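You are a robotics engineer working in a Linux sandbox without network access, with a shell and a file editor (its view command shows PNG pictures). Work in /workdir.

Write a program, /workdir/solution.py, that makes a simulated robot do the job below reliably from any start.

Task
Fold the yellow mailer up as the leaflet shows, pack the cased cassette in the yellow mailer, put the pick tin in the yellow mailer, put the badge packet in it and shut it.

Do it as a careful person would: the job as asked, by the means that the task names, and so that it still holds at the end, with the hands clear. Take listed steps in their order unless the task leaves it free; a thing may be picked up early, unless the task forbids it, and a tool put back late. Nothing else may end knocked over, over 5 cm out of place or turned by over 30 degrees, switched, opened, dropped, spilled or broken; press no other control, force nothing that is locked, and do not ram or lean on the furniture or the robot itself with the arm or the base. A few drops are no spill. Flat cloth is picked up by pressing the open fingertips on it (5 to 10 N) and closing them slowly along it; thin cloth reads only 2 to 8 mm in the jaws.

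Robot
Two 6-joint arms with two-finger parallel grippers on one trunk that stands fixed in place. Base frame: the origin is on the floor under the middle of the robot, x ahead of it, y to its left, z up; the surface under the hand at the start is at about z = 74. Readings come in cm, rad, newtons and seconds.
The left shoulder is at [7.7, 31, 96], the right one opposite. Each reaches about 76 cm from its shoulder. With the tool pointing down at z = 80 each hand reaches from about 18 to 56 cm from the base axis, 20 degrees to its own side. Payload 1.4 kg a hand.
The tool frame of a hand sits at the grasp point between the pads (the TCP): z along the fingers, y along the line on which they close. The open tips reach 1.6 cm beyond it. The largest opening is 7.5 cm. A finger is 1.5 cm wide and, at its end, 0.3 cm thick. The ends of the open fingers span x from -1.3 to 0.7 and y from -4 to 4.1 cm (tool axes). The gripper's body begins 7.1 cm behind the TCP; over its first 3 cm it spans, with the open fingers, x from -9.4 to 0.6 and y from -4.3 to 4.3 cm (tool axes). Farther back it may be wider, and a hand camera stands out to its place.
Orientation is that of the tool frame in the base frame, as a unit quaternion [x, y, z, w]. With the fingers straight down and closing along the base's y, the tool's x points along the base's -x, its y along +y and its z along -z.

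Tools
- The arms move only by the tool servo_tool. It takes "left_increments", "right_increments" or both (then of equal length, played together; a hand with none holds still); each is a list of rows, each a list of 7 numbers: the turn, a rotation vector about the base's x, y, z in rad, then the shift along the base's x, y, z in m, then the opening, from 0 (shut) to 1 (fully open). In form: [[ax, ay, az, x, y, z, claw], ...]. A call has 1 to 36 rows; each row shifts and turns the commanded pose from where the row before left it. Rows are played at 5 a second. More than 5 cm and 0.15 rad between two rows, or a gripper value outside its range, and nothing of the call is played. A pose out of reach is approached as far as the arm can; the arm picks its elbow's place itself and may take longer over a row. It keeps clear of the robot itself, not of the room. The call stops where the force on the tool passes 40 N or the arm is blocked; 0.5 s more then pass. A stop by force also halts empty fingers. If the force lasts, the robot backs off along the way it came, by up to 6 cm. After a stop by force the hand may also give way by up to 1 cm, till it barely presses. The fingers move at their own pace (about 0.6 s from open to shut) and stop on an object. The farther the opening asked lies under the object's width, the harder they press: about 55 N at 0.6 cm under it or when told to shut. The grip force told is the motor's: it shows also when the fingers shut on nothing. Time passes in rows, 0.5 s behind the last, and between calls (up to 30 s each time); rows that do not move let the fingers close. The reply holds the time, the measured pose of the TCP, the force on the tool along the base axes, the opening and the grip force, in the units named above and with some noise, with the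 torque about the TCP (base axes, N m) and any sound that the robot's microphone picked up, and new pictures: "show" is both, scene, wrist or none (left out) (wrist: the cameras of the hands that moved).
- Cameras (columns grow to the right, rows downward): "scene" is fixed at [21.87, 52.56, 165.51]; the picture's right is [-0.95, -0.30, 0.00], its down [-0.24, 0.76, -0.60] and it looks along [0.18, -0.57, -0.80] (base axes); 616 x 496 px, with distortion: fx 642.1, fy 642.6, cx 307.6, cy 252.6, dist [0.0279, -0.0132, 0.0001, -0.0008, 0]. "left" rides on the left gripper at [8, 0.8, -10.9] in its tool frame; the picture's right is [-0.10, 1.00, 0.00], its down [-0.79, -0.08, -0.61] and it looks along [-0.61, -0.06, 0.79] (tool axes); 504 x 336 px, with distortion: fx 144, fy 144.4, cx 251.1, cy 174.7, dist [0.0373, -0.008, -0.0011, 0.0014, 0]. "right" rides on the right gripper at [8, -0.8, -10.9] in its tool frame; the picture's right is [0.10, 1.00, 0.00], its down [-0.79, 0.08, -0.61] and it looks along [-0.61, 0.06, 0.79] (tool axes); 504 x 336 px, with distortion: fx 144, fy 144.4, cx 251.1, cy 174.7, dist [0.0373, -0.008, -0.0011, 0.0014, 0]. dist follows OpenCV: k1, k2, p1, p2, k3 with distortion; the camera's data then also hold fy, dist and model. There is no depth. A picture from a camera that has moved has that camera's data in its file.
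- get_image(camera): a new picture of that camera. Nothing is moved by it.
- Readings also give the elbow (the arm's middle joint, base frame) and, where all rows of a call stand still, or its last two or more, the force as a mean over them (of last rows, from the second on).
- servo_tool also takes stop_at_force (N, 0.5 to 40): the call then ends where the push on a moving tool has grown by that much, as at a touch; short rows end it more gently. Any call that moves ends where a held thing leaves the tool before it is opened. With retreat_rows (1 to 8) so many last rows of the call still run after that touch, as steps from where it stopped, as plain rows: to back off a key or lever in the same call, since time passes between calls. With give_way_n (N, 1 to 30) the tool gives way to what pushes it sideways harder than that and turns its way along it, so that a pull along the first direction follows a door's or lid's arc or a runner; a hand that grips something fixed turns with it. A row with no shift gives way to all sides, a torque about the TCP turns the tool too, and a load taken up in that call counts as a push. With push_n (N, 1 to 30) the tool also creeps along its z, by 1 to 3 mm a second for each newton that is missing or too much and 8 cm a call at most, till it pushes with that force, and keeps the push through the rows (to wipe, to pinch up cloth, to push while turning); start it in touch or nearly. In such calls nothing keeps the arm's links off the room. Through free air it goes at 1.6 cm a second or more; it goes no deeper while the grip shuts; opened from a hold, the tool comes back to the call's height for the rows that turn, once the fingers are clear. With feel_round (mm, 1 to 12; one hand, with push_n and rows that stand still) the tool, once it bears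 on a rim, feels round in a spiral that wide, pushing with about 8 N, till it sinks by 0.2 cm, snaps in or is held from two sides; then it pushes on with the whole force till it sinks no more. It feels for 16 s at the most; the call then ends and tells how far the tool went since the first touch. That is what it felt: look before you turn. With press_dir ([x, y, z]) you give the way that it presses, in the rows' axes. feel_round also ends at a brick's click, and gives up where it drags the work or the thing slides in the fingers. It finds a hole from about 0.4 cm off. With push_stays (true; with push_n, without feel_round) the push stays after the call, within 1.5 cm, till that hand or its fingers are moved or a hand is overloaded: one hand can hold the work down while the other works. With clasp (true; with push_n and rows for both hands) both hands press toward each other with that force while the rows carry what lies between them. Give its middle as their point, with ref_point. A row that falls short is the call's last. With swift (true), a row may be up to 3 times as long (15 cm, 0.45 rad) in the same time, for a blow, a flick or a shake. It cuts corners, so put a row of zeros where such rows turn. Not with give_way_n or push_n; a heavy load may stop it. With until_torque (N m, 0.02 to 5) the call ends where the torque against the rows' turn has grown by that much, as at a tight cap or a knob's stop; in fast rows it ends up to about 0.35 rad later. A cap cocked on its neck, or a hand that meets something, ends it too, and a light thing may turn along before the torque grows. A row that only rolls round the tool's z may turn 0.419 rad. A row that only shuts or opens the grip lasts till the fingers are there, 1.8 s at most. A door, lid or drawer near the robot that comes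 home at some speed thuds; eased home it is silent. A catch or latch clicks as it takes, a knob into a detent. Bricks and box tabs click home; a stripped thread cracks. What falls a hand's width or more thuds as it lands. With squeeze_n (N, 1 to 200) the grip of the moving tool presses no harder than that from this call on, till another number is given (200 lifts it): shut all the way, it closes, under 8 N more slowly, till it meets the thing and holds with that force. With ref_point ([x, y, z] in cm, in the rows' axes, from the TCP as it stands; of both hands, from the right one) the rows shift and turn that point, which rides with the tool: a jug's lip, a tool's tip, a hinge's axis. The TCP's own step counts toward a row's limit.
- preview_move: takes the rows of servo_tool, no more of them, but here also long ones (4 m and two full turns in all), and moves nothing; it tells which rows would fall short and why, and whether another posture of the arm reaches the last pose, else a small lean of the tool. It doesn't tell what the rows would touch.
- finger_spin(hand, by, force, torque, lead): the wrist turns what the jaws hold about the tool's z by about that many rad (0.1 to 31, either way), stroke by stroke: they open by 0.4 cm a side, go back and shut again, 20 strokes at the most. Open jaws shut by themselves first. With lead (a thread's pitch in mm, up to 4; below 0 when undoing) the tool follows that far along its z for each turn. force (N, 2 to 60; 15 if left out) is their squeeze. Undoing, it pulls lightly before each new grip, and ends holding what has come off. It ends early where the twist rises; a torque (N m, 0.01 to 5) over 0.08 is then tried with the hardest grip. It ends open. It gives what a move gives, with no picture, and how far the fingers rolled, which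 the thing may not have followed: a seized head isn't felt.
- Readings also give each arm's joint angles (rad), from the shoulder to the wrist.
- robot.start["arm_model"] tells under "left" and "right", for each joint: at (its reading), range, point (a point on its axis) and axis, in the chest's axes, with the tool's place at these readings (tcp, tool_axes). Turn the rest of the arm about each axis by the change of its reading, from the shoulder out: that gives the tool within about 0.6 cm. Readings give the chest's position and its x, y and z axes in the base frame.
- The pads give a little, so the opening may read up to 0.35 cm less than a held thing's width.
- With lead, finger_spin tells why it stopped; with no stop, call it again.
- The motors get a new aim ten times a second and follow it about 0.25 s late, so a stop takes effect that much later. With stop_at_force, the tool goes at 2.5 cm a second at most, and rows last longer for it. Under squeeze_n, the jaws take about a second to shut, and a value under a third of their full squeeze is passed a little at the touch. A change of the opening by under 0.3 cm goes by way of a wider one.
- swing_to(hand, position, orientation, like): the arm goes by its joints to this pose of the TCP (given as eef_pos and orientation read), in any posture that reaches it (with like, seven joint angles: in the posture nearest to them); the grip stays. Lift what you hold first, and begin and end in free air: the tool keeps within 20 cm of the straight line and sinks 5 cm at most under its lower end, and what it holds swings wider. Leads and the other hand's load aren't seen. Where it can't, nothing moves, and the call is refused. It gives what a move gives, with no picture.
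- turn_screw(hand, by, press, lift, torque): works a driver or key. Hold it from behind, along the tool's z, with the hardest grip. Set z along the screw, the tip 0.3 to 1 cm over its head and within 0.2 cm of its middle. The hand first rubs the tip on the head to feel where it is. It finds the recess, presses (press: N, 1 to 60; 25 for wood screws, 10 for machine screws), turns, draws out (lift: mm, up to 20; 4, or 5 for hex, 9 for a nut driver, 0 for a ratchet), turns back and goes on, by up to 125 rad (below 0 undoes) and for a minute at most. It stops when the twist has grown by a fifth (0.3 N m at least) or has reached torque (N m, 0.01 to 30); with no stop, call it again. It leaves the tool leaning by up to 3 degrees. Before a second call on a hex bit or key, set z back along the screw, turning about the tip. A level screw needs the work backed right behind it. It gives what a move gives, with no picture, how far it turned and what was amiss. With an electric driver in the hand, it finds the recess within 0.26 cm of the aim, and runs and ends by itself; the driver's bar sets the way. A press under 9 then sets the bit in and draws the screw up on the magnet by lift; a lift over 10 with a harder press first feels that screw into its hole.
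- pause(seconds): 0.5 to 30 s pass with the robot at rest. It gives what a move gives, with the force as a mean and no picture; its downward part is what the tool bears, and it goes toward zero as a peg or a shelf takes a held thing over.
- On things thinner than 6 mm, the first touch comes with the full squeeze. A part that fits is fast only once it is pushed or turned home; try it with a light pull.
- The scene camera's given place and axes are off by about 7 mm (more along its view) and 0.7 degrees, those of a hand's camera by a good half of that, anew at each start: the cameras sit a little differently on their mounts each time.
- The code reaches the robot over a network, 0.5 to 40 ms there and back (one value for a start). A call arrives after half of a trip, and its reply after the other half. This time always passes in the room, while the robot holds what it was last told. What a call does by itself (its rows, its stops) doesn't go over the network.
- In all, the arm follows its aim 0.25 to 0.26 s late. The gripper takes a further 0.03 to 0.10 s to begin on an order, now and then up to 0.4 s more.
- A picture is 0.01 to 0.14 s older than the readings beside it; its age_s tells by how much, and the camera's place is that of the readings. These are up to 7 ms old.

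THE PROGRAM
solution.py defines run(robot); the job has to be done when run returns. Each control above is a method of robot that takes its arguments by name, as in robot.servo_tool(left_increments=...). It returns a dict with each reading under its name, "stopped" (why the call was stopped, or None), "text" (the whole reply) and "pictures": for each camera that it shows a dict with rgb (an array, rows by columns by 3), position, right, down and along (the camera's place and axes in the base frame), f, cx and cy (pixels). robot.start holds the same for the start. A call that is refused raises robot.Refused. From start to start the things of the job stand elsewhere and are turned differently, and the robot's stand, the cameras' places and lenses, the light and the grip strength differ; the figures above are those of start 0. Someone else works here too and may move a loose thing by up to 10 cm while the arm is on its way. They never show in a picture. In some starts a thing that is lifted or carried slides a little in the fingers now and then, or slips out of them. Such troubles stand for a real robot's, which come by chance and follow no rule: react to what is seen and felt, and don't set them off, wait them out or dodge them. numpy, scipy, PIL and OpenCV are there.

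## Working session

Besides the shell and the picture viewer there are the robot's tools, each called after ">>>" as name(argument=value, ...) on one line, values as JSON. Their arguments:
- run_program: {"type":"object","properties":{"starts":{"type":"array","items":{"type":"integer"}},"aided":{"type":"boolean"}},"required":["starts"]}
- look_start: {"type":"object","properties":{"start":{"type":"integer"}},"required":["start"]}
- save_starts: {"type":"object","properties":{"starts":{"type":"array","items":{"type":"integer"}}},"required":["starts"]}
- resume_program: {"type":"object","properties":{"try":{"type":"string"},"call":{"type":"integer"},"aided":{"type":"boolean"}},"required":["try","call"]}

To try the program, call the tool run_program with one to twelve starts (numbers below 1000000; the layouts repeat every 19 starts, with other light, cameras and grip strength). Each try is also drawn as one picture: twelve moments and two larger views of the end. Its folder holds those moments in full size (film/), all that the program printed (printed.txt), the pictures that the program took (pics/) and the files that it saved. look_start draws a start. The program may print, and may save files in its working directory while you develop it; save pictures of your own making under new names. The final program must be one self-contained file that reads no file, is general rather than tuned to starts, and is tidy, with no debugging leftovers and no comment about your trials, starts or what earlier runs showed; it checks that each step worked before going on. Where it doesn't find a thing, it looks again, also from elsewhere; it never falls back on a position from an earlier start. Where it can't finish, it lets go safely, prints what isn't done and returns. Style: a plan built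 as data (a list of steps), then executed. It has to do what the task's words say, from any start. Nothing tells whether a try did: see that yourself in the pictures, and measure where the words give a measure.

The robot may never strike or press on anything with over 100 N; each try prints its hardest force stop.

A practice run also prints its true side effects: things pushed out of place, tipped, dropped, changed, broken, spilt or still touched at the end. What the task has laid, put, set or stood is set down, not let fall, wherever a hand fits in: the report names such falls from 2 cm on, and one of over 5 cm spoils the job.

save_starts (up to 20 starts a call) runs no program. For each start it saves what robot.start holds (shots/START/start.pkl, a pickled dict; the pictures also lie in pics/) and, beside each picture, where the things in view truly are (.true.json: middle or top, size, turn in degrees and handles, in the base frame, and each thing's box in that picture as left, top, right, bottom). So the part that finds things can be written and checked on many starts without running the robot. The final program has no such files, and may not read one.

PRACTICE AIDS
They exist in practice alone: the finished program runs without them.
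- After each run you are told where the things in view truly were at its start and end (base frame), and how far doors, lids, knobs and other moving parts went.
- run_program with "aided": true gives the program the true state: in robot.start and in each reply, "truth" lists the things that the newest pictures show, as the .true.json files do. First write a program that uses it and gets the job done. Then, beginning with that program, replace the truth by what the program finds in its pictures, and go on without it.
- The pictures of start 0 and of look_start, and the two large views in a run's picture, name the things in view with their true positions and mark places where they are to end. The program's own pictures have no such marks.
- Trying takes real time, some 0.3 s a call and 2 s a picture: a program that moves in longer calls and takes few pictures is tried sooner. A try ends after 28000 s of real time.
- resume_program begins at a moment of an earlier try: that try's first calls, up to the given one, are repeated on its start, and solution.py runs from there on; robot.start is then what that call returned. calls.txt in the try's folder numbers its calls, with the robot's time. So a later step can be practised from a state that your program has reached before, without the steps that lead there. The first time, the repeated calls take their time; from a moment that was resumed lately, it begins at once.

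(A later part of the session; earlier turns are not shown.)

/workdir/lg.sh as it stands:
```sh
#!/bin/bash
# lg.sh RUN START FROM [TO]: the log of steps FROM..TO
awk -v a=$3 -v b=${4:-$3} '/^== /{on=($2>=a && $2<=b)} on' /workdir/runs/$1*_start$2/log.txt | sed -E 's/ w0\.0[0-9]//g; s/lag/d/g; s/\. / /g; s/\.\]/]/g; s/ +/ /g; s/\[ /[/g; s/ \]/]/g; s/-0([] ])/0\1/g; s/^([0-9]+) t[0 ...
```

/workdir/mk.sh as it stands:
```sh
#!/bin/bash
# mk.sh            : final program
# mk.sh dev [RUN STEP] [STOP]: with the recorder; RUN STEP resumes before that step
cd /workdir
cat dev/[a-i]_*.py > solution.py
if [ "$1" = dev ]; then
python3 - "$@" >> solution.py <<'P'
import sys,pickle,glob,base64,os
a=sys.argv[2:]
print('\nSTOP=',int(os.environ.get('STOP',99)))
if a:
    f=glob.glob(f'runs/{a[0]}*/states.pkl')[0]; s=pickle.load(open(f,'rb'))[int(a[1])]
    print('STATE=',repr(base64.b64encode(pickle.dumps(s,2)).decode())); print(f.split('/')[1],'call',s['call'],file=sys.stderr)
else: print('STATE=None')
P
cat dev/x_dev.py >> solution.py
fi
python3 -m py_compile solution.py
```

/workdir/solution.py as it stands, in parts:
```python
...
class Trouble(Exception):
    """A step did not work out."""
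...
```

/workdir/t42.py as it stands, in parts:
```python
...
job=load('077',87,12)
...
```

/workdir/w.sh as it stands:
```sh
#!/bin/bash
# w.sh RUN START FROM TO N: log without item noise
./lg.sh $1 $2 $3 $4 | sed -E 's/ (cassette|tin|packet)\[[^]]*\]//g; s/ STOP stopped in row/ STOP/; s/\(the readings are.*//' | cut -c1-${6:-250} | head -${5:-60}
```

```bash
cd /workdir && ./w.sh 098 200 4 4 90 200; echo; sed -n 70,80p runs/098_start210/log.txt | cut -c1-220;  sed -n 183,193p runs/098_start210/log.txt | cut -c1-220; sed -n 245,256p runs/098_start204/log.txt | cut -c1-220
```

```text
== 4 square the blank up call 57 t 71
 LOOK1 pics..27 ok 0.96/345 0.2s M[26.5 3.9 74 -65.5] err[-0.8 -1 -0.5] 
61 1305 R[11.9 0 12] d[0.1 0.1 0] F[3 -8 -2] L[-9.8 6.1 11.9] d[-0.1 0 0.1] F[-2 1 2]
 LOOK2 pics..30 ok 0.94/383 0.2s M[26.3 3.9 74 -65.5] err[-1 -1 -0.5] 
65 1307 R[12.1 0.3 2.3] d[0 -0.2 -0.4] F[0 0 2] L[-10 6.1 2] d[0 -0.1 0] F[0 0 2]
66 1308 R[12.1 0.4 0.2] d[-0.1 -0.4 -1.4] F[2 -5 9] L[-10 6 0.4] d[0.1 0 -1.6] F[-4 -2 18]
67 1309>1061 R[12.3 0.5 0.2] d[0.4 -1 -1.5] F[-1 4 7] L[-10.1 6.2 0.4] d[1.4 1.3 -1.6] F[-3 -4 14]
68 1309>1061 R[12.3 0.4 0.3] d[1.2 -2.1 -1.6] F[-2 3 6] L[-10 6.4 0.6] d[3.6 3.4 -1.6] F[-5 -6 11]
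69 1309>1061 R[13.4 -0.5 0.2] d[1.2 -2.6 -1.5] F[-1 4 9] L[-7.2 8.9 0.6] d[4.2 4 -1.6] F[-7 -5 10] M[28.6 4.2 74.1 -73 0]
70 1309>1061 R[13.9 -1.5 0.2] d[1.2 -2.9 -1.5] F[0 4 7] L[-4 11.7 0.7] d[3.6 3.4 -1.7] F[-6 -4 10] M[30.2 3.7 74.1 -83 0]
71 1309>1061 R[14.2 -2 0.2] d[1.2 -3.2 -1.6] F[-2 6 7] L[-1.9 13.3 0.7] d[3.1 3 -1.7] F[-9 -8 10] M[31.1 3.4 74.1 -89 0]
72 1309>1061 R[14.2 -2.3 0.2] d[1.4 -3.6 -1.6] F[-1 6 7] L[-0.4 14.4 0.8] d[2.9 2.7 -1.7] F[-6 -5 7] M[31.9 3.1 74.1 -93 0]
73 1309>1061 R[14.2 -2.5 0.2] d[1.1 -3.3 -1.5] F[0 1 9] L[1.1 15.2 0.8] d[3 2.6 -1.7] F[-9 -6 8] M[32.5 2.9 74.1 -96 0]
74 1309>1061 R[14.3 -2.5 0.2] d[1.2 -3.8 -1.6] F[-1 5 8] L[1.1 15.2 0.8] d[2.9 2.4 -1.7] F[-1 1 9]
75 1309>1061 R[14.2 -2.5 0.2] d[1.1 -3.4 -1.5] F[0 0 9] L[1.1 15.2 0.8] d[2.9 2.2 -1.7] F[-1 0 8]
76 1309>1061 R[14.2 -2.5 0.2] d[1 -3.1 -1.5] F[1 0 8] L[1.2 15.2 0.8] d[2.8 2.1 -1.7] F[-3 -1 7]
77 1309>1061 R[14.2 -2.5 0.2] d[1.2 -3.6 -1.6] F[-1 7 6] L[1.2 15.2 0.8] d[2.8 2 -1.7] F[-1 2 7]
78 1309>1061 R[14.2 -2.5 0.2] d[1.1 -3.3 -1.5] F[0 -1 7] L[1.2 15.2 0.8] d[2.7 1.9 -1.7] F[-3 0 8]
79 1309>1074 R[14.1 -2.3 0.2] d[0.3 -1 -1.4] F[1 -4 8] L[1 15.1 0.7] d[0.2 0 -1.7] F[5 4 8]
80 1311>1087 R[20.8 3.9 16.5] d[0.2 0.2 0.5] F[-1 0 -1] w3.99 L[-20.9 4.1 16.7] d[-0.1 -0.1 0.3] F[2 6 2] w4.02
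 LOOK3 pics..33 ok 0.91/404 0.2s M[31.6 1.9 74.1 -96.9] err[-0.9 -1 -0.9] 
# Not yet done: square the blank up.
 LOOK4 pics..36 ok 0.90/410 0.2s M[31.6 1.9 74 -97] err[-0.9 -1 -1] 
87 1305 R[12.4 0.2 11.7] d[-0.4 -0.1 0.3] F[6 -5 -1] L[-12 0.2 11.9] d[0 -0.1 0.1] F[-1 -2 0]
 LOOK5 pics..39 ok 0.91/449 0.2s M[31.4 1.9 74 -96.8] err[-1.1 -1 -0.8] 
91 1307 R[12 0.1 2.1] d[0 -0.1 -0.1] F[0 0 2] L[-12.1 0.2 1.8] d[0.1 -0.1 0.2] F[-1 0 2]
92 1308 R[11.9 0.2 0.1] d[0.1 -0.1 -1.3] F[3 -2 12] L[-12 0.1 0.3] d[0.1 0 -1.5] F[-2 -2 12]
93 1309>1061 R[11.9 0.2 0.2] d[0.1 -0.1 -1.4] F[0 1 9] L[-12 0.1 0.4] d[0.1 -0.7 -1.6] F[-2 3 12]
94 1309>1061 R[11.9 0.2 0.2] d[0.2 -0.2 -1.3] F[1 0 10] L[-11.9 0 0.4] d[0.1 -1.7 -1.6] F[-3 4 11]
95 1309>1061 R[11.9 0.2 0.2] d[0.2 -0.3 -1.3] F[1 1 10] L[-11.9 -0.1 0.4] d[0.1 -3 -1.7] F[-2 4 13]
96 1309>1061 R[11.9 0.2 0.2] d[0.3 -0.5 -1.3] F[-1 1 10] L[-11.9 -0.3 0.4] d[0.2 -4.6 -1.7] F[-4 6 12]
97 1309>1061 R[11.9 0.2 0.2] d[0.3 -0.6 -1.3] F[0 2 10] L[-11.9 -0.4 0.4] d[0.2 -4.6 -1.5] F[-3 6 10]
98 1309>1061 R[12 0.2 0.2] d[0.2 -0.7 -1.3] F[-2 2 10] L[-11.8 -0.6 0.4] d[0.2 -4.9 -1.5] F[-3 8 9]
99 1309>1061 R[11.9 0.1 0.2] d[0.2 -0.7 -1.3] F[1 1 9] L[-11.9 -0.5 0.4] d[0.3 -3.8 -1.5] F[-2 1 12]
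100 1309>1061 R[11.9 0.1 0.2] d[0.2 -0.8 -1.3] F[0 2 9] L[-11.8 -0.6 0.4] d[0.3 -5.1 -1.5] F[-4 7 11]
101 1309>1061 R[11.9 0.1 0.2] d[0.2 -0.8 -1.3] F[1 2 10] L[-11.9 -0.5 0.4] d[0.3 -3.8 -1.5] F[-4 1 12]
102 1309>1061 R[11.9 0.1 0.2] d[0.2 -0.8 -1.3] F[-1 3 8] L[-11.8 -0.6 0.4] d[0.3 -5 -1.5] F[-5 6 14]
103 1309>1061 R[11.9 0.1 0.2] d[0.2 -0.9 -1.3] F[0 3 8] L[-11.9 -0.5 0.4] d[0.2 -3.8 -1.5] F[-3 -1 13]
104 1309>1061 R[11.9 0.1 0.2] d[0.2 -0.9 -1.3] F[1 3 8] L[-11.8 -0.6 0.4] d[0.3 -5.1 -1.5] F[-4 6 12]
105 1309>1074 R[12 0.2 0.2] d[-0.1 -0.2 -1.3] F[2 -2 7] L[-11.9 -0.6 0.4] d[0.3 -3.8 -1.5] F[-3 0 11]
106 1311>1087 R[21.2 3.9 16.8] d[-0.2 0.1 0.2] F[-2 4 0] w3.98 L[-21 3.9 16.8] d[0 0.1 0.2] F[1 2 -1] w3.94
 LOOK6 pics..42 ok 0.92/398 0.2s M[31.4 1.9 74.1 -96.5] err[-1 -1 -0.5] 
# Not yet done: square the blank up.
 LOOK7 pics..45 ok 0.92/398 0.2s M[31.4 1.9 74 -96.5] err[-1 -1 -0.5] 
113 1305 R[12.2 0 12] d[-0.2 0.1 0] F[2 -2 0] L[-12.2 0.2 11.7] d[0.2 -0.1 0.3] F[-1 -6 -1]
 LOOK8 pics..48 ok 0.91/448 0.2s M[31.3 1.9 74 -96.3] err[-1.1 -1 -0.3] 
117 1307 R[12.2 0.1 2.3] d[-0.2 0 -0.4] F[0 1 2] L[-12.1 0.2 1.8] d[0.1 -0.2 0.2] F[0 1 2]
118 1308 R[12.2 0.1 0.2] d[-0.3 -0.1 -1.4] F[3 -3 9] L[-12 0.1 0.3] d[0.1 0 -1.5] F[-1 -2 12]
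119 1309>1061 R[12.2 0.1 0.2] d[-0.3 0 -1.4] F[6 -4 10] L[-12 0.1 0.3] d[0 -0.6 -1.6] F[-1 4 12]
120 1309>1061 R[12.2 0.1 0.2] d[-0.4 0 -1.3] F[2 -2 11] L[-11.9 0 0.3] d[0 -1.5 -1.6] F[-2 3 12]
121 1309>1061 R[12.2 0.1 0.2] d[-0.5 0 -1.3] F[3 -1 10] L[-11.9 -0.1 0.3] d[0 -2.7 -1.6] F[-3 4 13]
122 1309>1061 R[12.2 0 0.2] d[-0.7 0 -1.3] F[4 0 10] L[-11.9 -0.2 0.3] d[0 -4.2 -1.7] F[-4 6 13]
123 1309>1061 R[12.2 0 0.2] d[-0.8 0 -1.2] F[3 0 8] L[-11.8 -0.5 0.4] d[0 -4.9 -1.4] F[-5 6 13]
124 1309>1061 R[12.2 0 0.2] d[-1 0 -1.2] F[5 0 9] L[-11.8 -0.5 0.4] d[0 -5 -1.5] F[-4 6 10]
125 1309>1061 R[12.2 0.1 0.2] d[-1.1 0 -1.2] F[5 -1 10] L[-11.9 -0.4 0.4] d[0.2 -3.6 -1.2] F[-4 1 10]
126 1309>1061 R[12.1 0 0.2] d[-1.3 0.1 -1.2] F[4 1 9] L[-11.8 -0.5 0.4] d[0.2 -4.7 -1.2] F[-4 7 10]
127 1309>1061 R[12.1 0 0.2] d[-1.4 0.1 -1.2] F[5 -1 9] L[-11.9 -0.4 0.3] d[0.2 -3.6 -1.2] F[-4 -2 10]
128 1309>1061 R[12.1 0 0.2] d[-1.5 0.1 -1.2] F[4 0 9] L[-11.8 -0.4 0.3] d[0.2 -4.8 -1.2] F[-3 7 11]
129 1309>1061 R[12.1 0 0.2] d[-1.6 0.1 -1.2] F[5 -1 10] L[-11.9 -0.4 0.3] d[0.2 -3.6 -1.2] F[-4 1 10]
130 1309>1061 R[12.1 0 0.2] d[-1.7 0.2 -1.1] F[7 -1 9] L[-11.8 -0.5 0.4] d[0.2 -4.7 -1.2] F[-4 7 9]
131 1309>1074 R[12.2 0.1 0.2] d[-0.4 -0.1 -1.3] F[-1 3 10] L[-11.9 -0.4 0.3] d[0.2 -3.6 -1.2] F[-6 -1 9]
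132 1311>1087 R[20.9 4.1 17.2] d[0.1 -0.1 -0.2] F[-1 4 1] w3.95 L[-20.7 3.9 16.7] d[-0.3 0.1 0.3] F[1 4 1] w4.01
 LOOK9 pics..51 ok 0.91/395 0.2s M[31.3 1.9 74 -96.2] err[-1 -1 -0.2] 
# Not yet done: square the blank up.
 LOOK10 pics..54 ok 0.92/398 0.2s M[31.3 1.9 74 -96.2] err[-1 -1 -0.2] 

92 t93 fold_back_ea:1578 R[14.8 9.7 2. ] lag[-0. -0.1 -0.7] F[1 -2 3] w3.75 (lF[-1 0 13])
93 t94 fold_back_ea:1579 R[13.2 10.3 2.1] lag[-1. -0.7 -0.6] F[6 1 3] w3.74 (lF[1 -1 13])
94 t96 fold_back_ea:1580 R[9.9 9.4 5.2] lag[0.1 0.1 0.5] F[0 -5 -1] w3.74 (lF[1 0 14])
95 t98 fold_back_ea:1581 R[15.2 9.6 6. ] lag[0.3 -0. -0.1] F[-1 -2 0] w3.74 (lF[-1 0 15])
   LOOK8 pics..45 ok 0.77/375 0.2s M[ 36.3   2.2  74.  -89.6] err[0.4 0.4 0.4] rbe=1(1)
99 t99 fold_back_ea:1578 R[14.8 9.7 2. ] lag[-0. -0.1 -0.7] F[1 -2 4] w3.74 (lF[0 0 14])
100 t101 fold_back_ea:1579 R[13.3 10.3 2.1] lag[-1.5 -0.7 -0.7] F[1 -1 -1] w3.75 STOP stopped in row 6 (right hand): the force on the tool passed its li
101 t102 reset:280>swing_to:2327 R[13.3 10.3 2.1] lag[-0. -0. 0.] F[0 0 0] w3.75
102 t102 reset:280>swing_to:2327 L[-3.6 9.3 0.6] lag[0.1 0.1 0. ] F[0 1 0] w4.04
# Trouble (fold the right back ear): the arms stopped in row 6 (right hand): the force on the tool passed its limit at 40 N (the readings are from after the stop); the commanded pose is now the measured one.
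103 t104 recover:2227>let_go:2215 R[13.2 10.4 2.6] lag[0.1 -0.1 -0.4] F[0 0 1] w4.74
230 t251 bend_front_w:1725>hold_down:1040 R[4.5 3.4 1.4] lag[0.2 -0.3 0.1] F[-1 1 2] w1.44
231 t252 hold_down:1041>bear_down:1046 R[4.5 3.3 0.4] lag[0.1 -0.2 -1.4] F[2 -2 5] w1.44
232 t253 hold_down:1041>bear_down:1046 R[4.5 3.3 0.4] lag[0.1 -0.3 -1.7] F[3 -2 7] w1.44
233 t254 hold_down:1041>bear_down:1046 R[4.5 3.3 0.3] lag[0.1 -0.3 -2. ] F[4 -5 8] w1.44
234 t255 hold_down:1041>bear_down:1046 R[4.4 3.3 0.3] lag[0.1 -0.2 -2.4] F[5 -5 12] w1.44
235 t258 stand_front_:1753>bend_front_w:1727 L[-5.1 -0.6 3. ] lag[0.2 2.6 -1.1] F[-3 3 7] w3.91 g3 | lfe=-9 fw=140 rfe=-9 bw=32
236 t259 stand_front_:1753>bend_front_w:1729 L[-5. -0.5 2.6] lag[0.1 2.9 -2.2] F[-4 -3 16] w3.82 | lfe=-17 rfe=-17
237 t266 bend_front_w:1730>wait:292 | lfe=-5 fw=123 rfe=-5 STOP stopped (right hand): the force on the tool passed its limit at 40
238 t267 reset:280>swing_to:2327 R[4.6 3.2 0.5] lag[-0.1 0.1 0. ] F[0 2 0] w1.44
239 t268 reset:280>swing_to:2327 L[-4.9 -2.4 3.6] lag[0. 0.5 -0.2] F[0 -2 -1] w3.77 | fw=109 M[ 38.5   0.   74.1 -94.    0. ]
240 t270 bend_front_w:1730>wait:295 R[4.3 3.4 0.3] lag[0.2 -0.3 -2.3] F[3 -3 10] w1.44 L[-4.7 -0. 1.6] lag[-0.2 2.5 -1.2] F[-3 -5 10] w3.78 g3 | fw=137 M[ 39.9  -0.1  74.1 -96.    0. ]
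   LOOK27 pics..114 ok 0.85/479 0.3s M[ 40.1  -4.9  73.9 -92.3] err[ 0.  -0.  -0.3] 
304 t373 fold_front_e:1781 L[-12.7 -6.9 5.2] lag[-0.2 0. -0.3] F[1 0 0] w3.99
305 t374 fold_front_e:1782 L[-12.2 -5. 5.6] lag[-0.2 0.3 -0.5] F[-2 -3 2] w0.21 | lfe=28
306 t382 fold_front_e:1784 L[-5.1 -5.8 5.2] lag[-0. 0. -0.2] F[3 2 1] w0.21 | fw=82 lfe=166
307 t383 fold_front_e:1784 L[-5.1 -5.8 5.2] lag[-0. 0. -0.2] F[2 2 1] w0.21
308 t387 fold_front_e:1786 L[-9. -1.5 5.1] lag[0. 0.1 -0.7] F[1 2 1] w0.21 | fw=92 lfe=90 M[ 40.4  -4.9  74.2 -92.    0. ]
309 t388 fold_front_e:1787 L[-9. -1.6 4.9] lag[0. 0.2 -0.5] F[-1 -2 1] w3.02 | fw=86
# Trouble (fold the left front ear in): the left hand cannot reach [40.  5. 89.].
310 t389 recover:2227>let_go:2215 R[16.3 0.1 0.5] lag[0.1 -0. -0.1] F[0 1 1] w7.48
311 t390 recover:2227>let_go:2218 R[16.3 -0.1 4.1] lag[0. 0.2 0.3] F[-1 -1 -1] w7.48
312 t392 recover:2227>let_go:2215 L[-9.1 -1.7 5. ] lag[0.1 0. -0. ] F[-1 -2 0] w4.00
313 t393 let_go:2219>stand_by:1087 R[20.1 -5.7 17.2] lag[0.1 0. -0.1] F[-3 5 2] w4.02 L[-21.4 -7.4 17. ] lag[-0.3 0. -0.1] F[4 3 1] w4.00
```

```bash
cd /workdir && cat > x_inject.py <<'P'

_bend = bend_front_wall
def bend_front_wall(job):
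    kind = job.attempt
    if kind == 0:
        _ch = job.check_hold
        def ch(*a):
            del job.check_hold; raise Trouble('injected at the pinch')
        job.check_hold = ch
    if kind == 1:
        def hd(*a, **k):
            del job.hold_down; raise Trouble('injected after the first bend')
        job.hold_down = hd
    _bend(job)
    if kind == 2: raise Trouble('injected at the end')
P
STOP=15 ./mk.sh dev 098_start210 12; cat x_inject.py >> solution.py; python3 -m py_compile solution.py
```

```text
098_start210 call 218
```

>>> resume_program(try="098_start210", call=218, aided=true)

```text
start 210: the program ran to its end; ended at 354 s after 112 calls; force stops 1, the hardest at 40 N; side effects: none; picture: runs/099_start210/film.png
truly, at the start (base frame, cm): yellow mailer middle [42.7, 8.6, 74.1], turned -105.0 degrees; cased cassette middle [43.9, -31.1, 77.4], turned 5.0 degrees; yellow mailer inside top [43.1, 8.5, 74.3], turned -105.0 degrees; pick tin middle [57.3, 37.4, 74.8], turned 33.0 degrees; badge packet middle [36.1, 37.6, 74.8], turned -1.0 degrees; yellow mailer left front ear middle [36.6, 22.3, 74.1], turned to -0.0 degrees (shut 90.0, open 0.0); yellow mailer left outer wall middle [46.0, 21.2, 74.1], turned to -0.0 degrees (shut 90.0, open 0.0); yellow mailer left wall top middle [47.0, 25.1, 74.1], turned to 0.0 degrees (shut 90.0, open 0.0); yellow mailer front wall middle [33.5, 11.0, 74.1], turned to -0.0 degrees (shut 90.0, open 0.0); yellow mailer left inner wall middle [48.0, 28.9, 74.1], turned to 0.0 degrees (shut 90.0, open 0.0); yellow mailer right front ear middle [30.7, -0.3, 74.1], turned to -0.0 degrees (shut 90.0, open 0.0); yellow mailer right wall top middle [38.5, -7.8, 74.1], turned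 to 0.0 degrees (shut 90.0, open 0.0); yellow mailer right inner wall middle [37.5, -11.6, 74.1], turned to 0.0 degrees (shut 90.0, open 0.0); yellow mailer left back ear middle [54.8, 17.5, 74.1], turned to 0.0 degrees (shut 90.0, open 0.0); yellow mailer right outer wall middle [39.5, -3.9, 74.1], turned to -0.0 degrees (shut 90.0, open 0.0); purple plug middle [43.4, 46.1, 74.6], turned 0.0 degrees
truly, at the end (base frame, cm): yellow mailer middle [45.9, -0.9, 74.2], turned -93.0 degrees; cased cassette middle [36.1, -30.5, 77.4], turned 0.0 degrees; yellow mailer inside top [46.3, -0.9, 74.3], turned -93.0 degrees; pick tin middle [57.3, 37.4, 74.8], turned 33.0 degrees; badge packet middle [36.1, 37.6, 74.8], turned -1.0 degrees; yellow mailer right front ear middle [36.0, -12.1, 74.8], turned to 0.0 degrees (shut 90.0, open 0.0); yellow mailer left front ear middle [37.1, 11.1, 74.9], turned to 1.0 degrees (shut 90.0, open 0.0); yellow mailer right inner wall middle [44.9, -21.8, 74.2], turned to 0.2 degrees (shut 90.0, open 0.0); yellow mailer right wall top middle [45.1, -17.9, 74.2], turned to -0.2 degrees (shut 90.0, open 0.0); yellow mailer right outer wall middle [45.3, -13.9, 74.2], turned to 0.0 degrees (shut 90.0, open 0.0); yellow mailer left inner wall middle [46.9, 20.0, 74.2], turned to -0.2 degrees (shut 90.0, open 0.0); yellow mailer left wall top middle [46.7, 16.0, 74.2], turned to 0.1 degrees (shut 90.0, open 0.0); yellow mailer left outer wall middle [46.5, 12.1, 74.2], turned to 0.0 degrees (shut 90.0, open 0.0); yellow mailer right back ear middle [52.3, -10.3, 78.4], turned to 89.2 degrees (shut 90.0, open 0.0); yellow mailer front wall middle [36.5, -0.5, 74.9], turned to 11.3 degrees (shut 90.0, open 0.0); yellow mailer left back ear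 middle [53.2, 7.8, 78.4], turned to 88.1 degrees (shut 90.0, open 0.0)
truly, parts that move: yellow mailer left front ear turns from 90 (shut) to 0 (open) degrees: -0 at the start, -0 to 1.7 on the way, 1 at the end; yellow mailer left outer wall turns from 90 (shut) to 0 (open) degrees: -0 at the start, -0 to 3.3 on the way, 0 at the end; yellow mailer left wall top turns from 90 (shut) to 0 (open) degrees: 0 at the start, 0 to 0.2 on the way, 0.1 at the end; yellow mailer front wall turns from 90 (shut) to 0 (open) degrees: -0 at the start, -0 to 49 on the way, 11.3 at the end; yellow mailer left inner wall turns from 90 (shut) to 0 (open) degrees: 0 at the start, -0.2 to 0 on the way, -0.2 at the end; yellow mailer right front ear turns from 90 (shut) to 0 (open) degrees: -0 at the start, -0 to -0 on the way, 0 at the end; yellow mailer right wall top turns from 90 (shut) to 0 (open) degrees: 0 at the start, -0.2 to 0.3 on the way, -0.2 at the end; yellow mailer right inner wall turns from 90 (shut) to 0 (open) degrees: 0 at the start, -0.1 to 0.2 on the way, 0.2 at the end
Trouble (stand the front wall up): injected at the pinch.
Not yet done: stand the front wall up.
Trouble (stand the front wall up): the left fingers read 0.0 cm.
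Not yet done: stand the front wall up.
Trouble (stand the front wall up): injected after the first bend.
Not yet done: stand the front wall up.
Trouble (stand the front wall up): the left fingers read 0.0 cm.
Not yet done: stand the front wall up.
Trouble (stand the front wall up): the left fingers read 0.0 cm.
Not yet done: stand the front wall up.
Trouble (stand the front wall up): the left fingers read 0.0 cm.
Not yet done: stand the front wall up.
FAILED at 12 stand the front wall up t 354.0
```

```bash
cd /workdir && ./w.sh 099 210 12 12 130 210
```

```text
== 12 stand the front wall up call 218 t 237
219 1746 R[13.6 0 13.8] d[0.3 0 0.2] F[-4 7 -1] w2.98 L[-12.1 -9.9 12.8] d[0.1 -0.1 0.2] F[-2 0 -2] w3.98 M[41.9 1.5 74.2 -91 0]
220 1747 L[-8.3 -11.8 5.5] d[-0.2 -0.3 -0.1] F[1 -1 1] w3.98
 LOOK0 pics..3 ok 0.72/665 0.5s M[42.1 1.9 74.1 -90.2] err[0.2 0.4 0.8] fw=22(22)
224 2417>1712 L[-5.1 -9.9 2.6] d[0.1 -0.1 0] F[-3 -1 2] w3.98 | fw=18 M[43.9 0.1 74.1 -89 0]
225 2417>1714 L[-4.6 -7.6 5.1] d[-0.3 -0.9 -1] F[-1 0 2] w0.23 | fw=47 M[45 -0.8 74.2 -91 0]
# Trouble (stand the front wall up): injected at the pinch.
226 2227>2215 R[13.2 0 13.8] d[0.1 0 0] F[1 -1 0] w4.01
227 2227>2215 L[-4.7 -7.5 5] d[0.1 -0.1 0.1] F[0 -1 1] w3.03 | fw=23 M[45.7 -0.8 74.2 -92 0]
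228 2227>2218 L[-7.3 -9 7.2] d[-0.1 -0.2 0.3] F[4 3 -4] w3.03
229 2219>1087 R[20.6 -8 16.8] d[0.2 -0.1 0.1] F[-1 1 0] w4.01 L[-21 -8.2 16.8] d[-0.2 -0.2 0] F[1 -2 0] w4.03
230 280>2327 R[20.8 -8 16.8] d[0.1 -0.1 0.1] F[-1 1 -1] w4.01
231 280>2327 L[-21 -8.2 16.8] d[-0.1 -0.1 0] F[1 1 0] w4.03
 LOOK1 pics..6 ok 0.73/671 0.6s M[45.9 -0.3 73.9 -91.9] err[0.2 0.5 0.1] fw=22(23)
# Not yet done: stand the front wall up.
235 1741>1040 R[16.5 0.1 1.7] d[0 0 -0.2] F[0 0 2] w7.49
236 1041>1046 R[16.5 0.1 0.4] d[0 -0.1 -2.1] F[2 -4 7] w7.49
 LOOK2 pics..9 ok 0.68/528 0.4s M[45.9 -0.3 74 -91.8] err[0.2 0.5 0.2] 
240 1746 L[-12 -10 13.2] d[0 0 -0.2] F[1 1 -1] w4.03
241 1747 L[-8.4 -12 5.6] d[-0.1 -0.1 -0.1] F[1 -1 1] w4.03
 LOOK3 pics..12 ok 0.71/549 0.6s M[45.9 -0.3 74.1 -91.7] err[0.2 0.5 0.3] fw=24(23)
245 2417>1712 L[-5 -10.1 2.4] d[0 0 0.3] F[-3 -1 0] w4.03 | fw=8
246 2417>1714 L[-4.8 -8.7 4.2] d[-0.1 0.1 -0.1] F[0 0 0] | fw=12
# Trouble (stand the front wall up): the left fingers read 0.0 cm.
247 2227>2215 R[16.5 0 0.3] d[0 0 -0.1] F[0 -1 0] w7.49
248 2227>2218 R[16.6 0 3.9] d[-0.1 0.1 0.4] F[0 2 -1] w7.49
249 2227>2215 L[-4.8 -8.7 4.2] d[-0.1 0 0] F[-1 0 0] w3.01
250 2227>2218 L[-7.5 -10.1 6.7] d[-0.1 0 -0.1] F[2 2 -3] w3.01
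251 2219>1087 R[19.1 -11.4 16.7] d[-0.1 -0.1 0] F[0 2 0] w4.00 L[-22.8 -12.9 16.7] d[-0.1 0.2 0.1] F[0 0 -1] w4.00
252 280>2327 R[18.9 -11.5 16.7] d[0.1 -0.1 0] F[-1 1 1] w4.00
253 280>2327 L[-22.8 -12.8 16.7] d[-0.2 0 0] F[-1 -1 -1] w4.00
 LOOK4 pics..15 ok 0.80/581 0.7s M[46.1 -0.3 74 -92.3] err[0.2 0.6 0.7] fw=9(12)
# Not yet done: stand the front wall up.
# Trouble (stand the front wall up): injected after the first bend.
257 2227>2215 R[19.2 -11.7 16.6] d[0 0.1 0] F[-1 0 -1] w5.01
258 2227>2215 L[-22.6 -13.3 16.9] d[0 0 0] F[0 0 1] w5.03
259 2219>1087 R[19.2 -11.7 16.6] d[0 0 0.1] F[0 0 0] w3.99 L[-22.7 -13.3 16.9] d[-0.1 0 0] F[1 0 0] w4.03
260 280>2327 R[19.2 -11.7 16.6] d[0 0 0.1] F[1 0 0] w3.99
261 280>2327 L[-22.7 -13.3 16.9] d[-0.1 0 0] F[0 0 1] w4.03
 LOOK5 pics..18 ok 0.80/584 0.7s M[46.1 -0.4 74 -92.3] err[0.2 0.5 0.7] fw=9(12)
# Not yet done: stand the front wall up.
265 1741>1040 R[16.3 0.3 1.9] d[0.1 -0.2 -0.4] F[-1 -1 1] w7.48
266 1041>1046 R[16.4 0.3 0.4] d[0.1 -0.2 -2] F[1 -4 8] w7.48
 LOOK6 pics..21 ok 0.76/440 0.3s M[46.2 -0.4 74.1 -92.3] err[0.3 0.5 0.7] 
270 1746 L[-12.1 -10 13.2] d[0.1 0 -0.1] F[-3 -4 0] w4.03
271 1747 L[-8.3 -12.1 4.3] d[-0.2 -0.1 -0.1] F[2 0 3] w4.03
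 LOOK7 pics..24 ok 0.75/463 0.5s M[46.2 -0.4 74.1 -92.2] err[0.3 0.5 0.8] fw=13(12)
275 2417>1712 L[-4.9 -9.9 1.8] d[0 -0.2 -0.2] F[-2 0 4] w4.00 | fw=2
276 2417>1714 L[-5.1 -8.8 4.1] d[0.1 0.1 0.1] F[-1 -3 1] | fw=11
# Trouble (stand the front wall up): the left fingers read 0.0 cm.
277 2227>2215 R[16.3 0.1 0.4] d[0 0 0] F[-1 2 1] w7.48
278 2227>2218 R[16.3 0.1 4] d[0.1 0 0.3] F[0 2 -2] w7.50
279 2227>2215 L[-5 -8.8 4.1] d[0 0 0] F[0 0 0] w3.02
280 2227>2218 L[-7.7 -10.2 6.6] d[-0.2 0 0] F[3 1 2] w3.02
281 2219>1087 R[19 -11.4 16.7] d[0.1 -0.2 0.1] F[0 2 0] w3.99 L[-22.8 -13.2 16.7] d[-0.2 0 0.2] F[0 0 -1] w3.98
282 280>2327 R[19 -11.5 16.8] d[0 -0.1 0] F[-1 2 0] w3.99
283 280>2327 L[-22.9 -13.2 16.7] d[0 0 0.1] F[3 2 0] w3.98
 LOOK8 pics..27 ok 0.80/580 0.7s M[46.1 -0.4 74 -92.3] err[0.2 0.5 0.7] fw=9(11)
# Not yet done: stand the front wall up.
287 1741>1040 R[16.5 0.1 1.9] d[0 -0.1 -0.4] F[1 -4 2] w7.45
288 1041>1046 R[16.5 0.2 0.3] d[0 -0.1 -2] F[-1 0 8] w7.45
 LOOK9 pics..30 ok 0.76/437 0.4s M[46.2 -0.4 74.1 -92.3] err[0.3 0.5 0.7] 
292 1746 L[-12.2 -9.9 13.2] d[0.2 -0.1 -0.2] F[-1 -2 -1] w3.98
293 1747 L[-8.5 -12 4.4] d[0 -0.2 -0.2] F[0 0 5] w3.98
 LOOK10 pics..33 ok 0.75/465 0.6s M[46.2 -0.5 74.1 -92.2] err[0.3 0.4 0.8] fw=12(11)
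297 2417>1712 L[-4.9 -9.7 2.1] d[-0.1 -0.4 -0.5] F[-2 -1 4] w3.98 | fw=4
298 2417>1714 L[-5.1 -8.8 4.1] d[0.1 0.1 0] F[1 0 0] | fw=11
# Trouble (stand the front wall up): the left fingers read 0.0 cm.
299 2227>2215 R[16.4 0 0.4] d[0 0 -0.1] F[0 -1 0] w7.49
300 2227>2218 R[16.4 -0.1 4] d[0 0.1 0.3] F[0 0 -1] w7.52
301 2227>2215 L[-5.1 -8.8 4.1] d[0 0 0] F[0 0 0] w2.99
302 2227>2218 L[-8 -10 6.8] d[0.1 -0.1 -0.2] F[3 2 -3] w2.99
303 2219>1087 R[19.2 -11.4 16.7] d[-0.2 -0.2 0.2] F[1 1 -1] w4.00 L[-22.9 -13 16.9] d[-0.1 -0.1 -0.1] F[1 1 0] w4.01
304 280>2327 R[19 -11.5 16.8] d[0 -0.1 0.1] F[1 1 0] w4.00
305 280>2327 L[-23 -13.2 16.8] d[0 0 0] F[1 2 1] w4.01
 LOOK11 pics..36 ok 0.80/579 0.6s M[46.1 -0.4 74 -92.3] err[0.2 0.5 0.7] fw=9(11)
# Not yet done: stand the front wall up.
309 1741>1040 R[16.4 0.3 1.9] d[0.1 -0.2 -0.4] F[0 0 2] w7.50
310 1041>1046 R[16.5 0.2 0.3] d[0 -0.2 -2] F[1 -3 8] w7.50
 LOOK12 pics..39 ok 0.76/438 0.5s M[46.2 -0.4 74 -92.3] err[0.3 0.5 0.7] 
314 1746 L[-12.1 -10.1 13.1] d[0.1 0.1 -0.1] F[-4 -4 -1] w4.01
315 1747 L[-8.2 -12.1 4.3] d[-0.3 -0.1 -0.2] F[-1 0 2] w4.01
 LOOK13 pics..42 ok 0.74/471 0.6s M[46.2 -0.4 74.1 -92.2] err[0.3 0.5 0.8] fw=12(11)
319 2417>1712 L[-4.8 -9.9 2] d[-0.2 -0.3 -0.4] F[-2 -1 4] w4.00 | fw=3
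320 2417>1714 L[-4.9 -8.7 4.2] d[-0.1 0 0] F[-1 -1 0] | fw=11
# Trouble (stand the front wall up): the left fingers read 0.0 cm.
321 2227>2215 R[16.4 0.1 0.4] d[0 0 -0.1] F[-1 2 1] w7.50
322 2227>2218 R[16.5 0.1 3.9] d[-0.1 0 0.4] F[-3 3 -2] w7.50
323 2227>2215 L[-4.8 -8.7 4.1] d[0 0.1 0.1] F[-1 -2 2] w2.98
324 2227>2218 L[-7.7 -9.9 6.4] d[0 -0.2 0.2] F[2 2 -2] w2.98
325 2219>1087 R[19 -11.5 16.8] d[0 -0.1 0.1] F[0 2 1] w4.02 L[-22.7 -13.2 16.8] d[-0.3 0 0.1] F[0 -3 -2] w4.02
326 280>2327 R[19.1 -11.5 16.8] d[-0.1 -0.1 0.1] F[-3 4 1] w4.02
327 280>2327 L[-22.9 -13.2 16.8] d[-0.1 0 0] F[0 1 0] w4.02
 LOOK14 pics..45 ok 0.80/581 0.6s M[46.1 -0.4 74 -92.4] err[0.2 0.5 0.6] fw=9(11)
# Not yet done: stand the front wall up.
# FAILED at 12 stand the front wall up t 354.0
```

```bash
cd /workdir && cat dev/c_model.py; for s in 200 210 204 202 208 207; do echo "== $s"; ./w.sh 098 $s 12 12 8 170 | tail -6; done
```

```text
# ---------------------------------------------------------------- the mailer
# Its frame has the origin under the middle of the base, x to the right and y toward the lid.
# The base's own fold angle tells how far the weight of the lid has rocked the mailer back.

CARD = 0.3


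def mirrored(half):
    return half + [(-x, y) for x, y in half[::-1]]


def cut_pattern():
    """Each panel's parent, the way it sticks out, its crease's distance that way, and its flat outline."""
    panels = {
        "base": (None, -Y, -5.9, mirrored([(9.32, -5.9), (9.32, 5.9)])),
        "front wall": ("base", -Y, 5.9, mirrored([(0.2, -12.1), (0.8, -12.4), (1.1, -13.15), (9, -13.15), (9, -5.9)])),
        "back wall": ("base", Y, 5.9, mirrored([(9, 5.9), (9, 13.2)])),
        "lid": ("back wall", Y, 13.2, mirrored([(8.3, 13.2), (8.3, 24.75)])),
        "tuck": ("lid", Y, 24.75, mirrored([(7.85, 24.75), (7.8, 29.5), (7.5, 30.5), (6.8, 31.2), (5.8, 31.55)])),
    }
    ear = [(9, 6.2), (14, 6.2), (14.35, 6.6), (14.35, 11.4), (11.9, 12.8), (9, 13)]
    inner = [(17.32, -5.6), (24.25, -5.35), (24.25, -4.1), (24.55, -4.1), (24.55, -2.1), (24.25, -2.1)]
    wing = [(8.18, 13.45), (9.5, 13.7), (10.7, 14.3), (12, 15.3), (13.3, 16.7), (14.6, 18.3), (14.6, 21.75),
            (8.18, 24.1)]
    for side, sign in SIDES.items():
        for name, parent, crease, outline in [
            ("front ear", "front wall", 9, [(x, -y) for x, y in ear[::-1]]),
            ("back ear", "back wall", 9, ear),
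            ("outer wall", "base", 9.32, [(9.32, -6), (16.63, -6), (16.63, 6), (9.32, 6)]),
            ("wall top", f"{side} outer wall", 16.63, [(16.63, -5.65), (17.32, -5.65), (17.32, 5.65), (16.63, 5.65)]),
            ("inner wall", f"{side} wall top", 17.32, inner + [(x, -y) for x, y in inner[::-1]]),
            ("lid wing", "lid", 8.18, wing),
        ]:
            panels[f"{side} {name}"] = (parent, sign * X, crease, [(sign * x, y) for x, y in outline[::sign]])
    return panels


PANELS = cut_pattern()


def placement(name, folds):
    """Takes a panel from its place in the flat blank to its place under these fold angles."""
    if name is None:
        return np.eye(4)
    parent, outward, crease, _ = PANELS[name]
    return placement(parent, folds) @ about(outward * crease + Z * CARD / 2, np.cross(outward, Z), folds.get(name, 0))


def spot(name, folds, x, y, z=0.0):
    """Where a point of a panel gets to; z is 0 on its outer face."""
    return carry(placement(name, folds), [x, y, z])
== 200
271 1747 L[-8.3 -12 5.4] d[-0.2 -0.1 0.2] F[2 0 -8] w4.03
 LOOK25 pics..102 ok 0.81/769 0.4s M[41.8 1.6 74 -89.1] err[-0.9 -1.1 -0.1] fw=23(23)
275 1753>1712 L[-4.8 -10.2 2.4] d[-0.1 0.2 0.2] F[-1 -1 2] w4.03
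276 1753>1714 L[-4.2 -8.1 4.8] d[-0.7 -0.6 -0.6] F[-1 -1 0] w0.25 | fw=54 M[43.4 2.2 74.4 -89 2]
277 1753>1719 L[-4.8 -8.5 4.5] d[-0.7 -0.9 -1] F[0 -4 4] w0.25 | fw=122 bw=40 M[37.4 2.6 74.3 -90 1]
 LOOK26 pics..105 ok 0.87/559 0.4s M[36.4 1.4 74 -90.1] err[-1 -1.2 -0.1] fw=120(122)
== 210
220 1747 L[-8.3 -11.8 5.5] d[-0.2 -0.3 0] F[0 0 3] w3.94
 LOOK23 pics..90 ok 0.72/664 0.5s M[42.1 1.8 74.1 -90.3] err[0.2 0.3 0.7] fw=22(22)
224 1753>1712 L[-5.1 -10 2.4] d[0.2 -0.1 0.2] F[-3 -1 -4] w3.94 | fw=18 M[42.7 1.1 74.1 -90 0]
225 1753>1714 L[-4.3 -7.3 5.5] d[-0.6 -1.2 -1.4] F[0 -1 2] w0.24 | fw=52 M[44.2 0.1 74.4 -91 2]
226 1753>1719 L[-3.9 -6.9 5.3] d[-1.1 -1.4 -1.9] F[0 -5 8] w0.24 | fw=122 M[37.7 -0.3 74.3 -91 1]
 LOOK24 pics..93 ok 0.70/513 0.4s M[38.3 0 74 -90.7] err[0.8 0.2 0.3] fw=119(123)
== 204
253 1747 L[-8.5 -11.9 5.4] d[0 -0.2 0] F[0 0 1] w4.02
 LOOK22 pics..98 ok 0.78/804 0.5s M[40.6 -4.1 74 -90.2] err[0 -0.2 -0.2] fw=21(23)
257 1753>1712 L[-5.2 -10.2 2.2] d[0.2 0.1 0.2] F[-1 -1 2] w4.02
258 1753>1714 L[-4.6 -8.1 4.8] d[-0.3 -0.6 -0.6] F[1 -1 1] w0.27 | fw=55 M[41.2 -4.5 74.5 -89 3]
259 1753>1719 L[-4.5 -5.9 4.3] d[-0.5 -0.9 -0.8] F[-1 -6 3] w0.27 | fw=122 M[38.2 -4.8 74.3 -89 1]
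 LOOK23 pics..101 ok 0.82/596 0.4s M[38.2 -4.9 74 -89.7] err[0 -0.1 -0.7] fw=117(122)
== 202
197 1747 L[-8.5 -12 5.7] d[0 -0.1 -0.3] F[0 1 2] w4.01
 LOOK18 pics..78 ok 0.72/817 0.5s M[40.4 -4.1 73.9 -91.1] err[-0.7 -0.2 -0.1] fw=23(22)
201 1753>1712 L[-5.2 -10.2 2.6] d[0.2 0.1 0] F[-2 -2 4] w4.01
202 1753>1714 L[-4.7 -8.1 5] d[-0.3 -0.5 -0.8] F[0 -1 2] w0.23 | fw=54 M[41.8 -4.6 74.4 -92 2]
203 1753>1719 L[-4.5 -7 4.8] d[-0.4 -1.2 -1.2] F[0 -1 3] w0.23 | bw=40 fw=120 M[37.6 -4.5 74.3 -91 1]
 LOOK19 pics..81 ok 0.73/489 0.4s M[36.9 -4.8 74 -90.6] err[-0.7 -0.3 0.4] fw=117(120)
== 208
196 1747 L[-8.6 -12 5.7] d[0.1 -0.1 -0.1] F[0 -1 2] w4.00
 LOOK18 pics..78 ok 0.84/685 0.5s M[40.3 -4.2 74 -88.8] err[-0.2 -0.4 0.2] fw=23(23)
200 1753>1712 L[-5.1 -10.2 2.5] d[0.1 0.2 0.1] F[-1 0 2] w4.00
201 1753>1714 L[-4.6 -8.1 4.9] d[-0.3 -0.5 -0.7] F[0 -1 1] w0.23 | fw=54 M[41.2 -4.3 74.5 -89 2]
202 1753>1719 L[-4.8 -6.8 4.6] d[-0.6 -1.1 -1.1] F[1 5 4] w0.23 | bw=40 fw=122 M[36.7 -4.3 74.4 -90 1]
 LOOK19 pics..81 ok 0.89/623 0.4s M[36.6 -4.7 74.1 -90.8] err[-0.1 -0.4 -0.8] fw=120(122)
== 207
202 1747 L[-8.3 -12 5.5] d[-0.2 0 0] F[0 0 2] w4.03
 LOOK19 pics..81 ok 0.69/683 0.5s M[40.4 -0.4 74 -89.5] err[-0.4 -0.2 0.5] fw=23(22)
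206 1753>1712 L[-5 -10.3 2.4] d[0 0.3 0.2] F[-2 1 4] w4.03
207 1753>1714 L[-4.1 -7.9 5.4] d[-0.8 -0.7 -1.2] F[-1 -2 2] w0.23 | fw=53 M[41.8 -1 74.6 -90 3]
208 1753>1719 L[-4.3 -6.8 4.9] d[-1.1 -1.2 -1.4] F[0 -1 4] w0.23 | bw=40 fw=121 M[37 -0.7 74.3 -91 1]
 LOOK20 pics..84 ok 0.80/541 0.4s M[36.6 -0.9 74 -90.7] err[-0.4 -0.2 0.3] fw=120(121)
```

```bash
cd /workdir && sed -n 1,185p dev/a_kin.py
```

```text
"""Folds the yellow mailer up, packs the cassette, the tin and the packet in it and shuts it.

The mailer is followed as a model of hinged panels that is fitted to the pictures. PLAN, at the end, lists the steps,
each with its check."""
import re
from collections import namedtuple
from contextlib import suppress
from itertools import islice, product

import cv2
import numpy as np
from scipy.spatial.transform import Rotation

# Lengths are in cm. Angles are in degrees, except for joint angles and rotation vectors.
TABLE = 74.0
JAWS = 7.5
SIDES = {"right": 1, "left": -1}
OTHER = {"right": "left", "left": "right"}
X, Y, Z = np.eye(3)


# ---------------------------------------------------------------- geometry

def unit(v):
    v = np.asarray(v, float)
    return v / np.linalg.norm(v)


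def spin(vector):
    return cv2.Rodrigues(np.asarray(vector, float))[0]


def spin_vector(matrix):
    return Rotation.from_matrix(matrix).as_rotvec()


def turn(axis, degrees):
    return spin(np.asarray(axis, float) * np.radians(degrees))


def frame(position=(0, 0, 0), rotation=None):
    pose = np.eye(4)
    pose[:3, 3] = position
    if rotation is not None:
        pose[:3, :3] = rotation
    return pose


def about(point, axis, degrees):
    rotation = turn(axis, degrees)
    return frame(point - rotation @ point, rotation)


def nudge(six):
    return frame(six[:3], spin(six[3:]))


def invert(pose):
    return frame(-pose[:3, :3].T @ pose[:3, 3], pose[:3, :3].T)


def carry(pose, points):
    return np.asarray(points, float) @ pose[:3, :3].T + pose[:3, 3]


def blend(a, b, share):
    twist = spin_vector(b[:3, :3] @ a[:3, :3].T)
    return frame(a[:3, 3] + share * (b[:3, 3] - a[:3, 3]), spin(share * twist) @ a[:3, :3])


def gap(a, b):
    """Shift and rotation vector that lead from pose a to pose b."""
    return np.r_[b[:3, 3] - a[:3, 3], spin_vector(b[:3, :3] @ a[:3, :3].T)]


def lever(arm):
    """Maps a small shift and turn at one point to the shift and turn at another, this far from it."""
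    matrix = np.eye(6)
    matrix[:3, 3:] = [[0, arm[2], -arm[1]], [-arm[2], 0, arm[0]], [arm[1], -arm[0], 0]]
    return matrix


def wrap(degrees, period=360):
    return (degrees + period / 2) % period - period / 2


def heading(degrees):
    return np.array([np.cos(np.radians(degrees)), np.sin(np.radians(degrees)), 0.0])


def bearing(pose):
    """The heading of a pose's x axis."""
    return np.degrees(np.arctan2(pose[1, 0], pose[0, 0]))


def level(pose):
    """The pose set down flat on the table."""
    return frame((*pose[:2, 3], TABLE), turn(Z, bearing(pose)))


def attitude(yaw, lean=0.0, toward=0.0):
    """Tool axes: fingers down, the hand's back toward yaw, then the fingers leant toward a heading."""
    return turn(heading(toward - 90), lean) @ turn(Z, yaw) @ np.diag([-1.0, 1.0, -1.0])


# ---------------------------------------------------------------- arm model

class Kinematics:
    """An arm's chain, with small unknown errors at every link and at the camera's mount."""

    JOINTS = [0, 1, 3, 4, 5, 6]
    WRIST = np.array([-4.4, 0.0, -16.7])
    SPREAD = np.r_[[0.6] * 3, np.radians([0.65] * 3),                       # the arm's foot
                   [0.14] * 18,                                             # link lengths
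                   np.radians([0.45, 0.45, 0.45, 2.0, 2.0, 2.0]),           # joint zeros
                   [0.3] * 3, np.radians([0.35] * 3)]                       # camera mount

    def __init__(self, model, chest):
        self.zero = np.array(model["at"])[self.JOINTS]
        self.limits = np.array(model["range"])[self.JOINTS]
        self.points = np.array(model["point"])[self.JOINTS] + chest
        self.axes = np.array([unit(model["axis"][j]) for j in self.JOINTS])
        tool = Rotation.from_matrix(np.array(model["tool_axes"]).T).as_matrix()
        self.tool = frame(model["tcp"] + chest, tool)
        self.error = np.zeros(len(self.SPREAD))
        self.sense = np.sign(self.axes[0, 2])

    def links(self, q):
        """Nominal joint points, joint axes, link rotations and the tool's pose."""
        pose, points, axes, rotations = np.eye(4), [], [], []
        for point, axis, angle in zip(self.points, self.axes, np.degrees(q - self.zero)):
            pose = pose @ about(point, axis, angle)
            points.append(carry(pose, point))
            axes.append(pose[:3, :3] @ axis)
            rotations.append(pose[:3, :3])
        return np.array(points), np.array(axes), rotations, pose @ self.tool

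    def nominal(self, q):
        return self.links(q)[3]

    def sensitivity(self, q):
        """The nominal tool pose, and how each error parameter shifts and turns it."""
        points, axes, rotations, tool = self.links(q)
        tcp = tool[:3, 3]
        slope = np.zeros((6, len(self.SPREAD)))
        slope[:, :6] = lever(tcp - points[0])
        slope[:3, 6:24] = np.hstack(rotations)
        slope[:, 24:30] = np.r_[np.cross(axes, tcp - points).T, axes.T]
        return tool, slope

    def actual(self, pose):
        """Where the tool truly is when it reads this pose."""
        offset = self.sensitivity(self.solve(pose)[0])[1] @ self.error
        return frame(pose[:3, 3] + offset[:3], spin(offset[3:]) @ pose[:3, :3])

    def solve(self, pose):
        """Joint angles for a nominal pose, and the room left to the nearest joint limit (rad)."""
        wrist = carry(pose, self.WRIST) - self.points[0]
        azimuth = np.arctan2(wrist[1], wrist[0])
        local = spin(-azimuth * Z) @ pose[:3, :3]
        pitch = np.arctan2(-local[2, 2], local[0, 2])
        sway = np.arcsin(np.clip(local[1, 2], -1, 1))
        bent = spin(pitch * Y) @ spin(sway * Z) @ spin(np.pi / 2 * Y)
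        twist = bent.T @ local
        roll = np.arctan2(twist[1, 0], twist[0, 0])
        out = np.hypot(*wrist[:2]) - 2.0 - 7.3 * np.cos(pitch)
        up = wrist[2] + self.points[0, 2] - self.points[1, 2] + 7.3 * np.sin(pitch)
        upper, fore, crook = 26.4, 25.22, 0.2402
        cosine = (out ** 2 + up ** 2 - upper ** 2 - fore ** 2) / (2 * upper * fore)
        bend = np.arccos(np.clip(cosine, -1, 1))
        shoulder = np.arctan2(out, up) - np.arctan2(fore * np.sin(bend), upper + fore * np.cos(bend))
        elbow = bend + crook
        q = np.array([self.sense * azimuth, shoulder, elbow, pitch - shoulder - elbow + np.pi / 2,
                      np.pi / 2 - self.sense * sway, self.sense * roll])
        room = min((q - self.limits[:, 0]).min(), (self.limits[:, 1] - q).min(), 2 * (0.96 - cosine))
        return q, room

    def command_for(self, pose):
        """The pose to command so that the tool truly gets to this one."""
        command = pose
        for _ in range(2):
            offset = self.sensitivity(self.solve(command)[0])[1] @ self.error
            command = frame(pose[:3, 3] - offset[:3], spin(-offset[3:]) @ pose[:3, :3])
        return command
```

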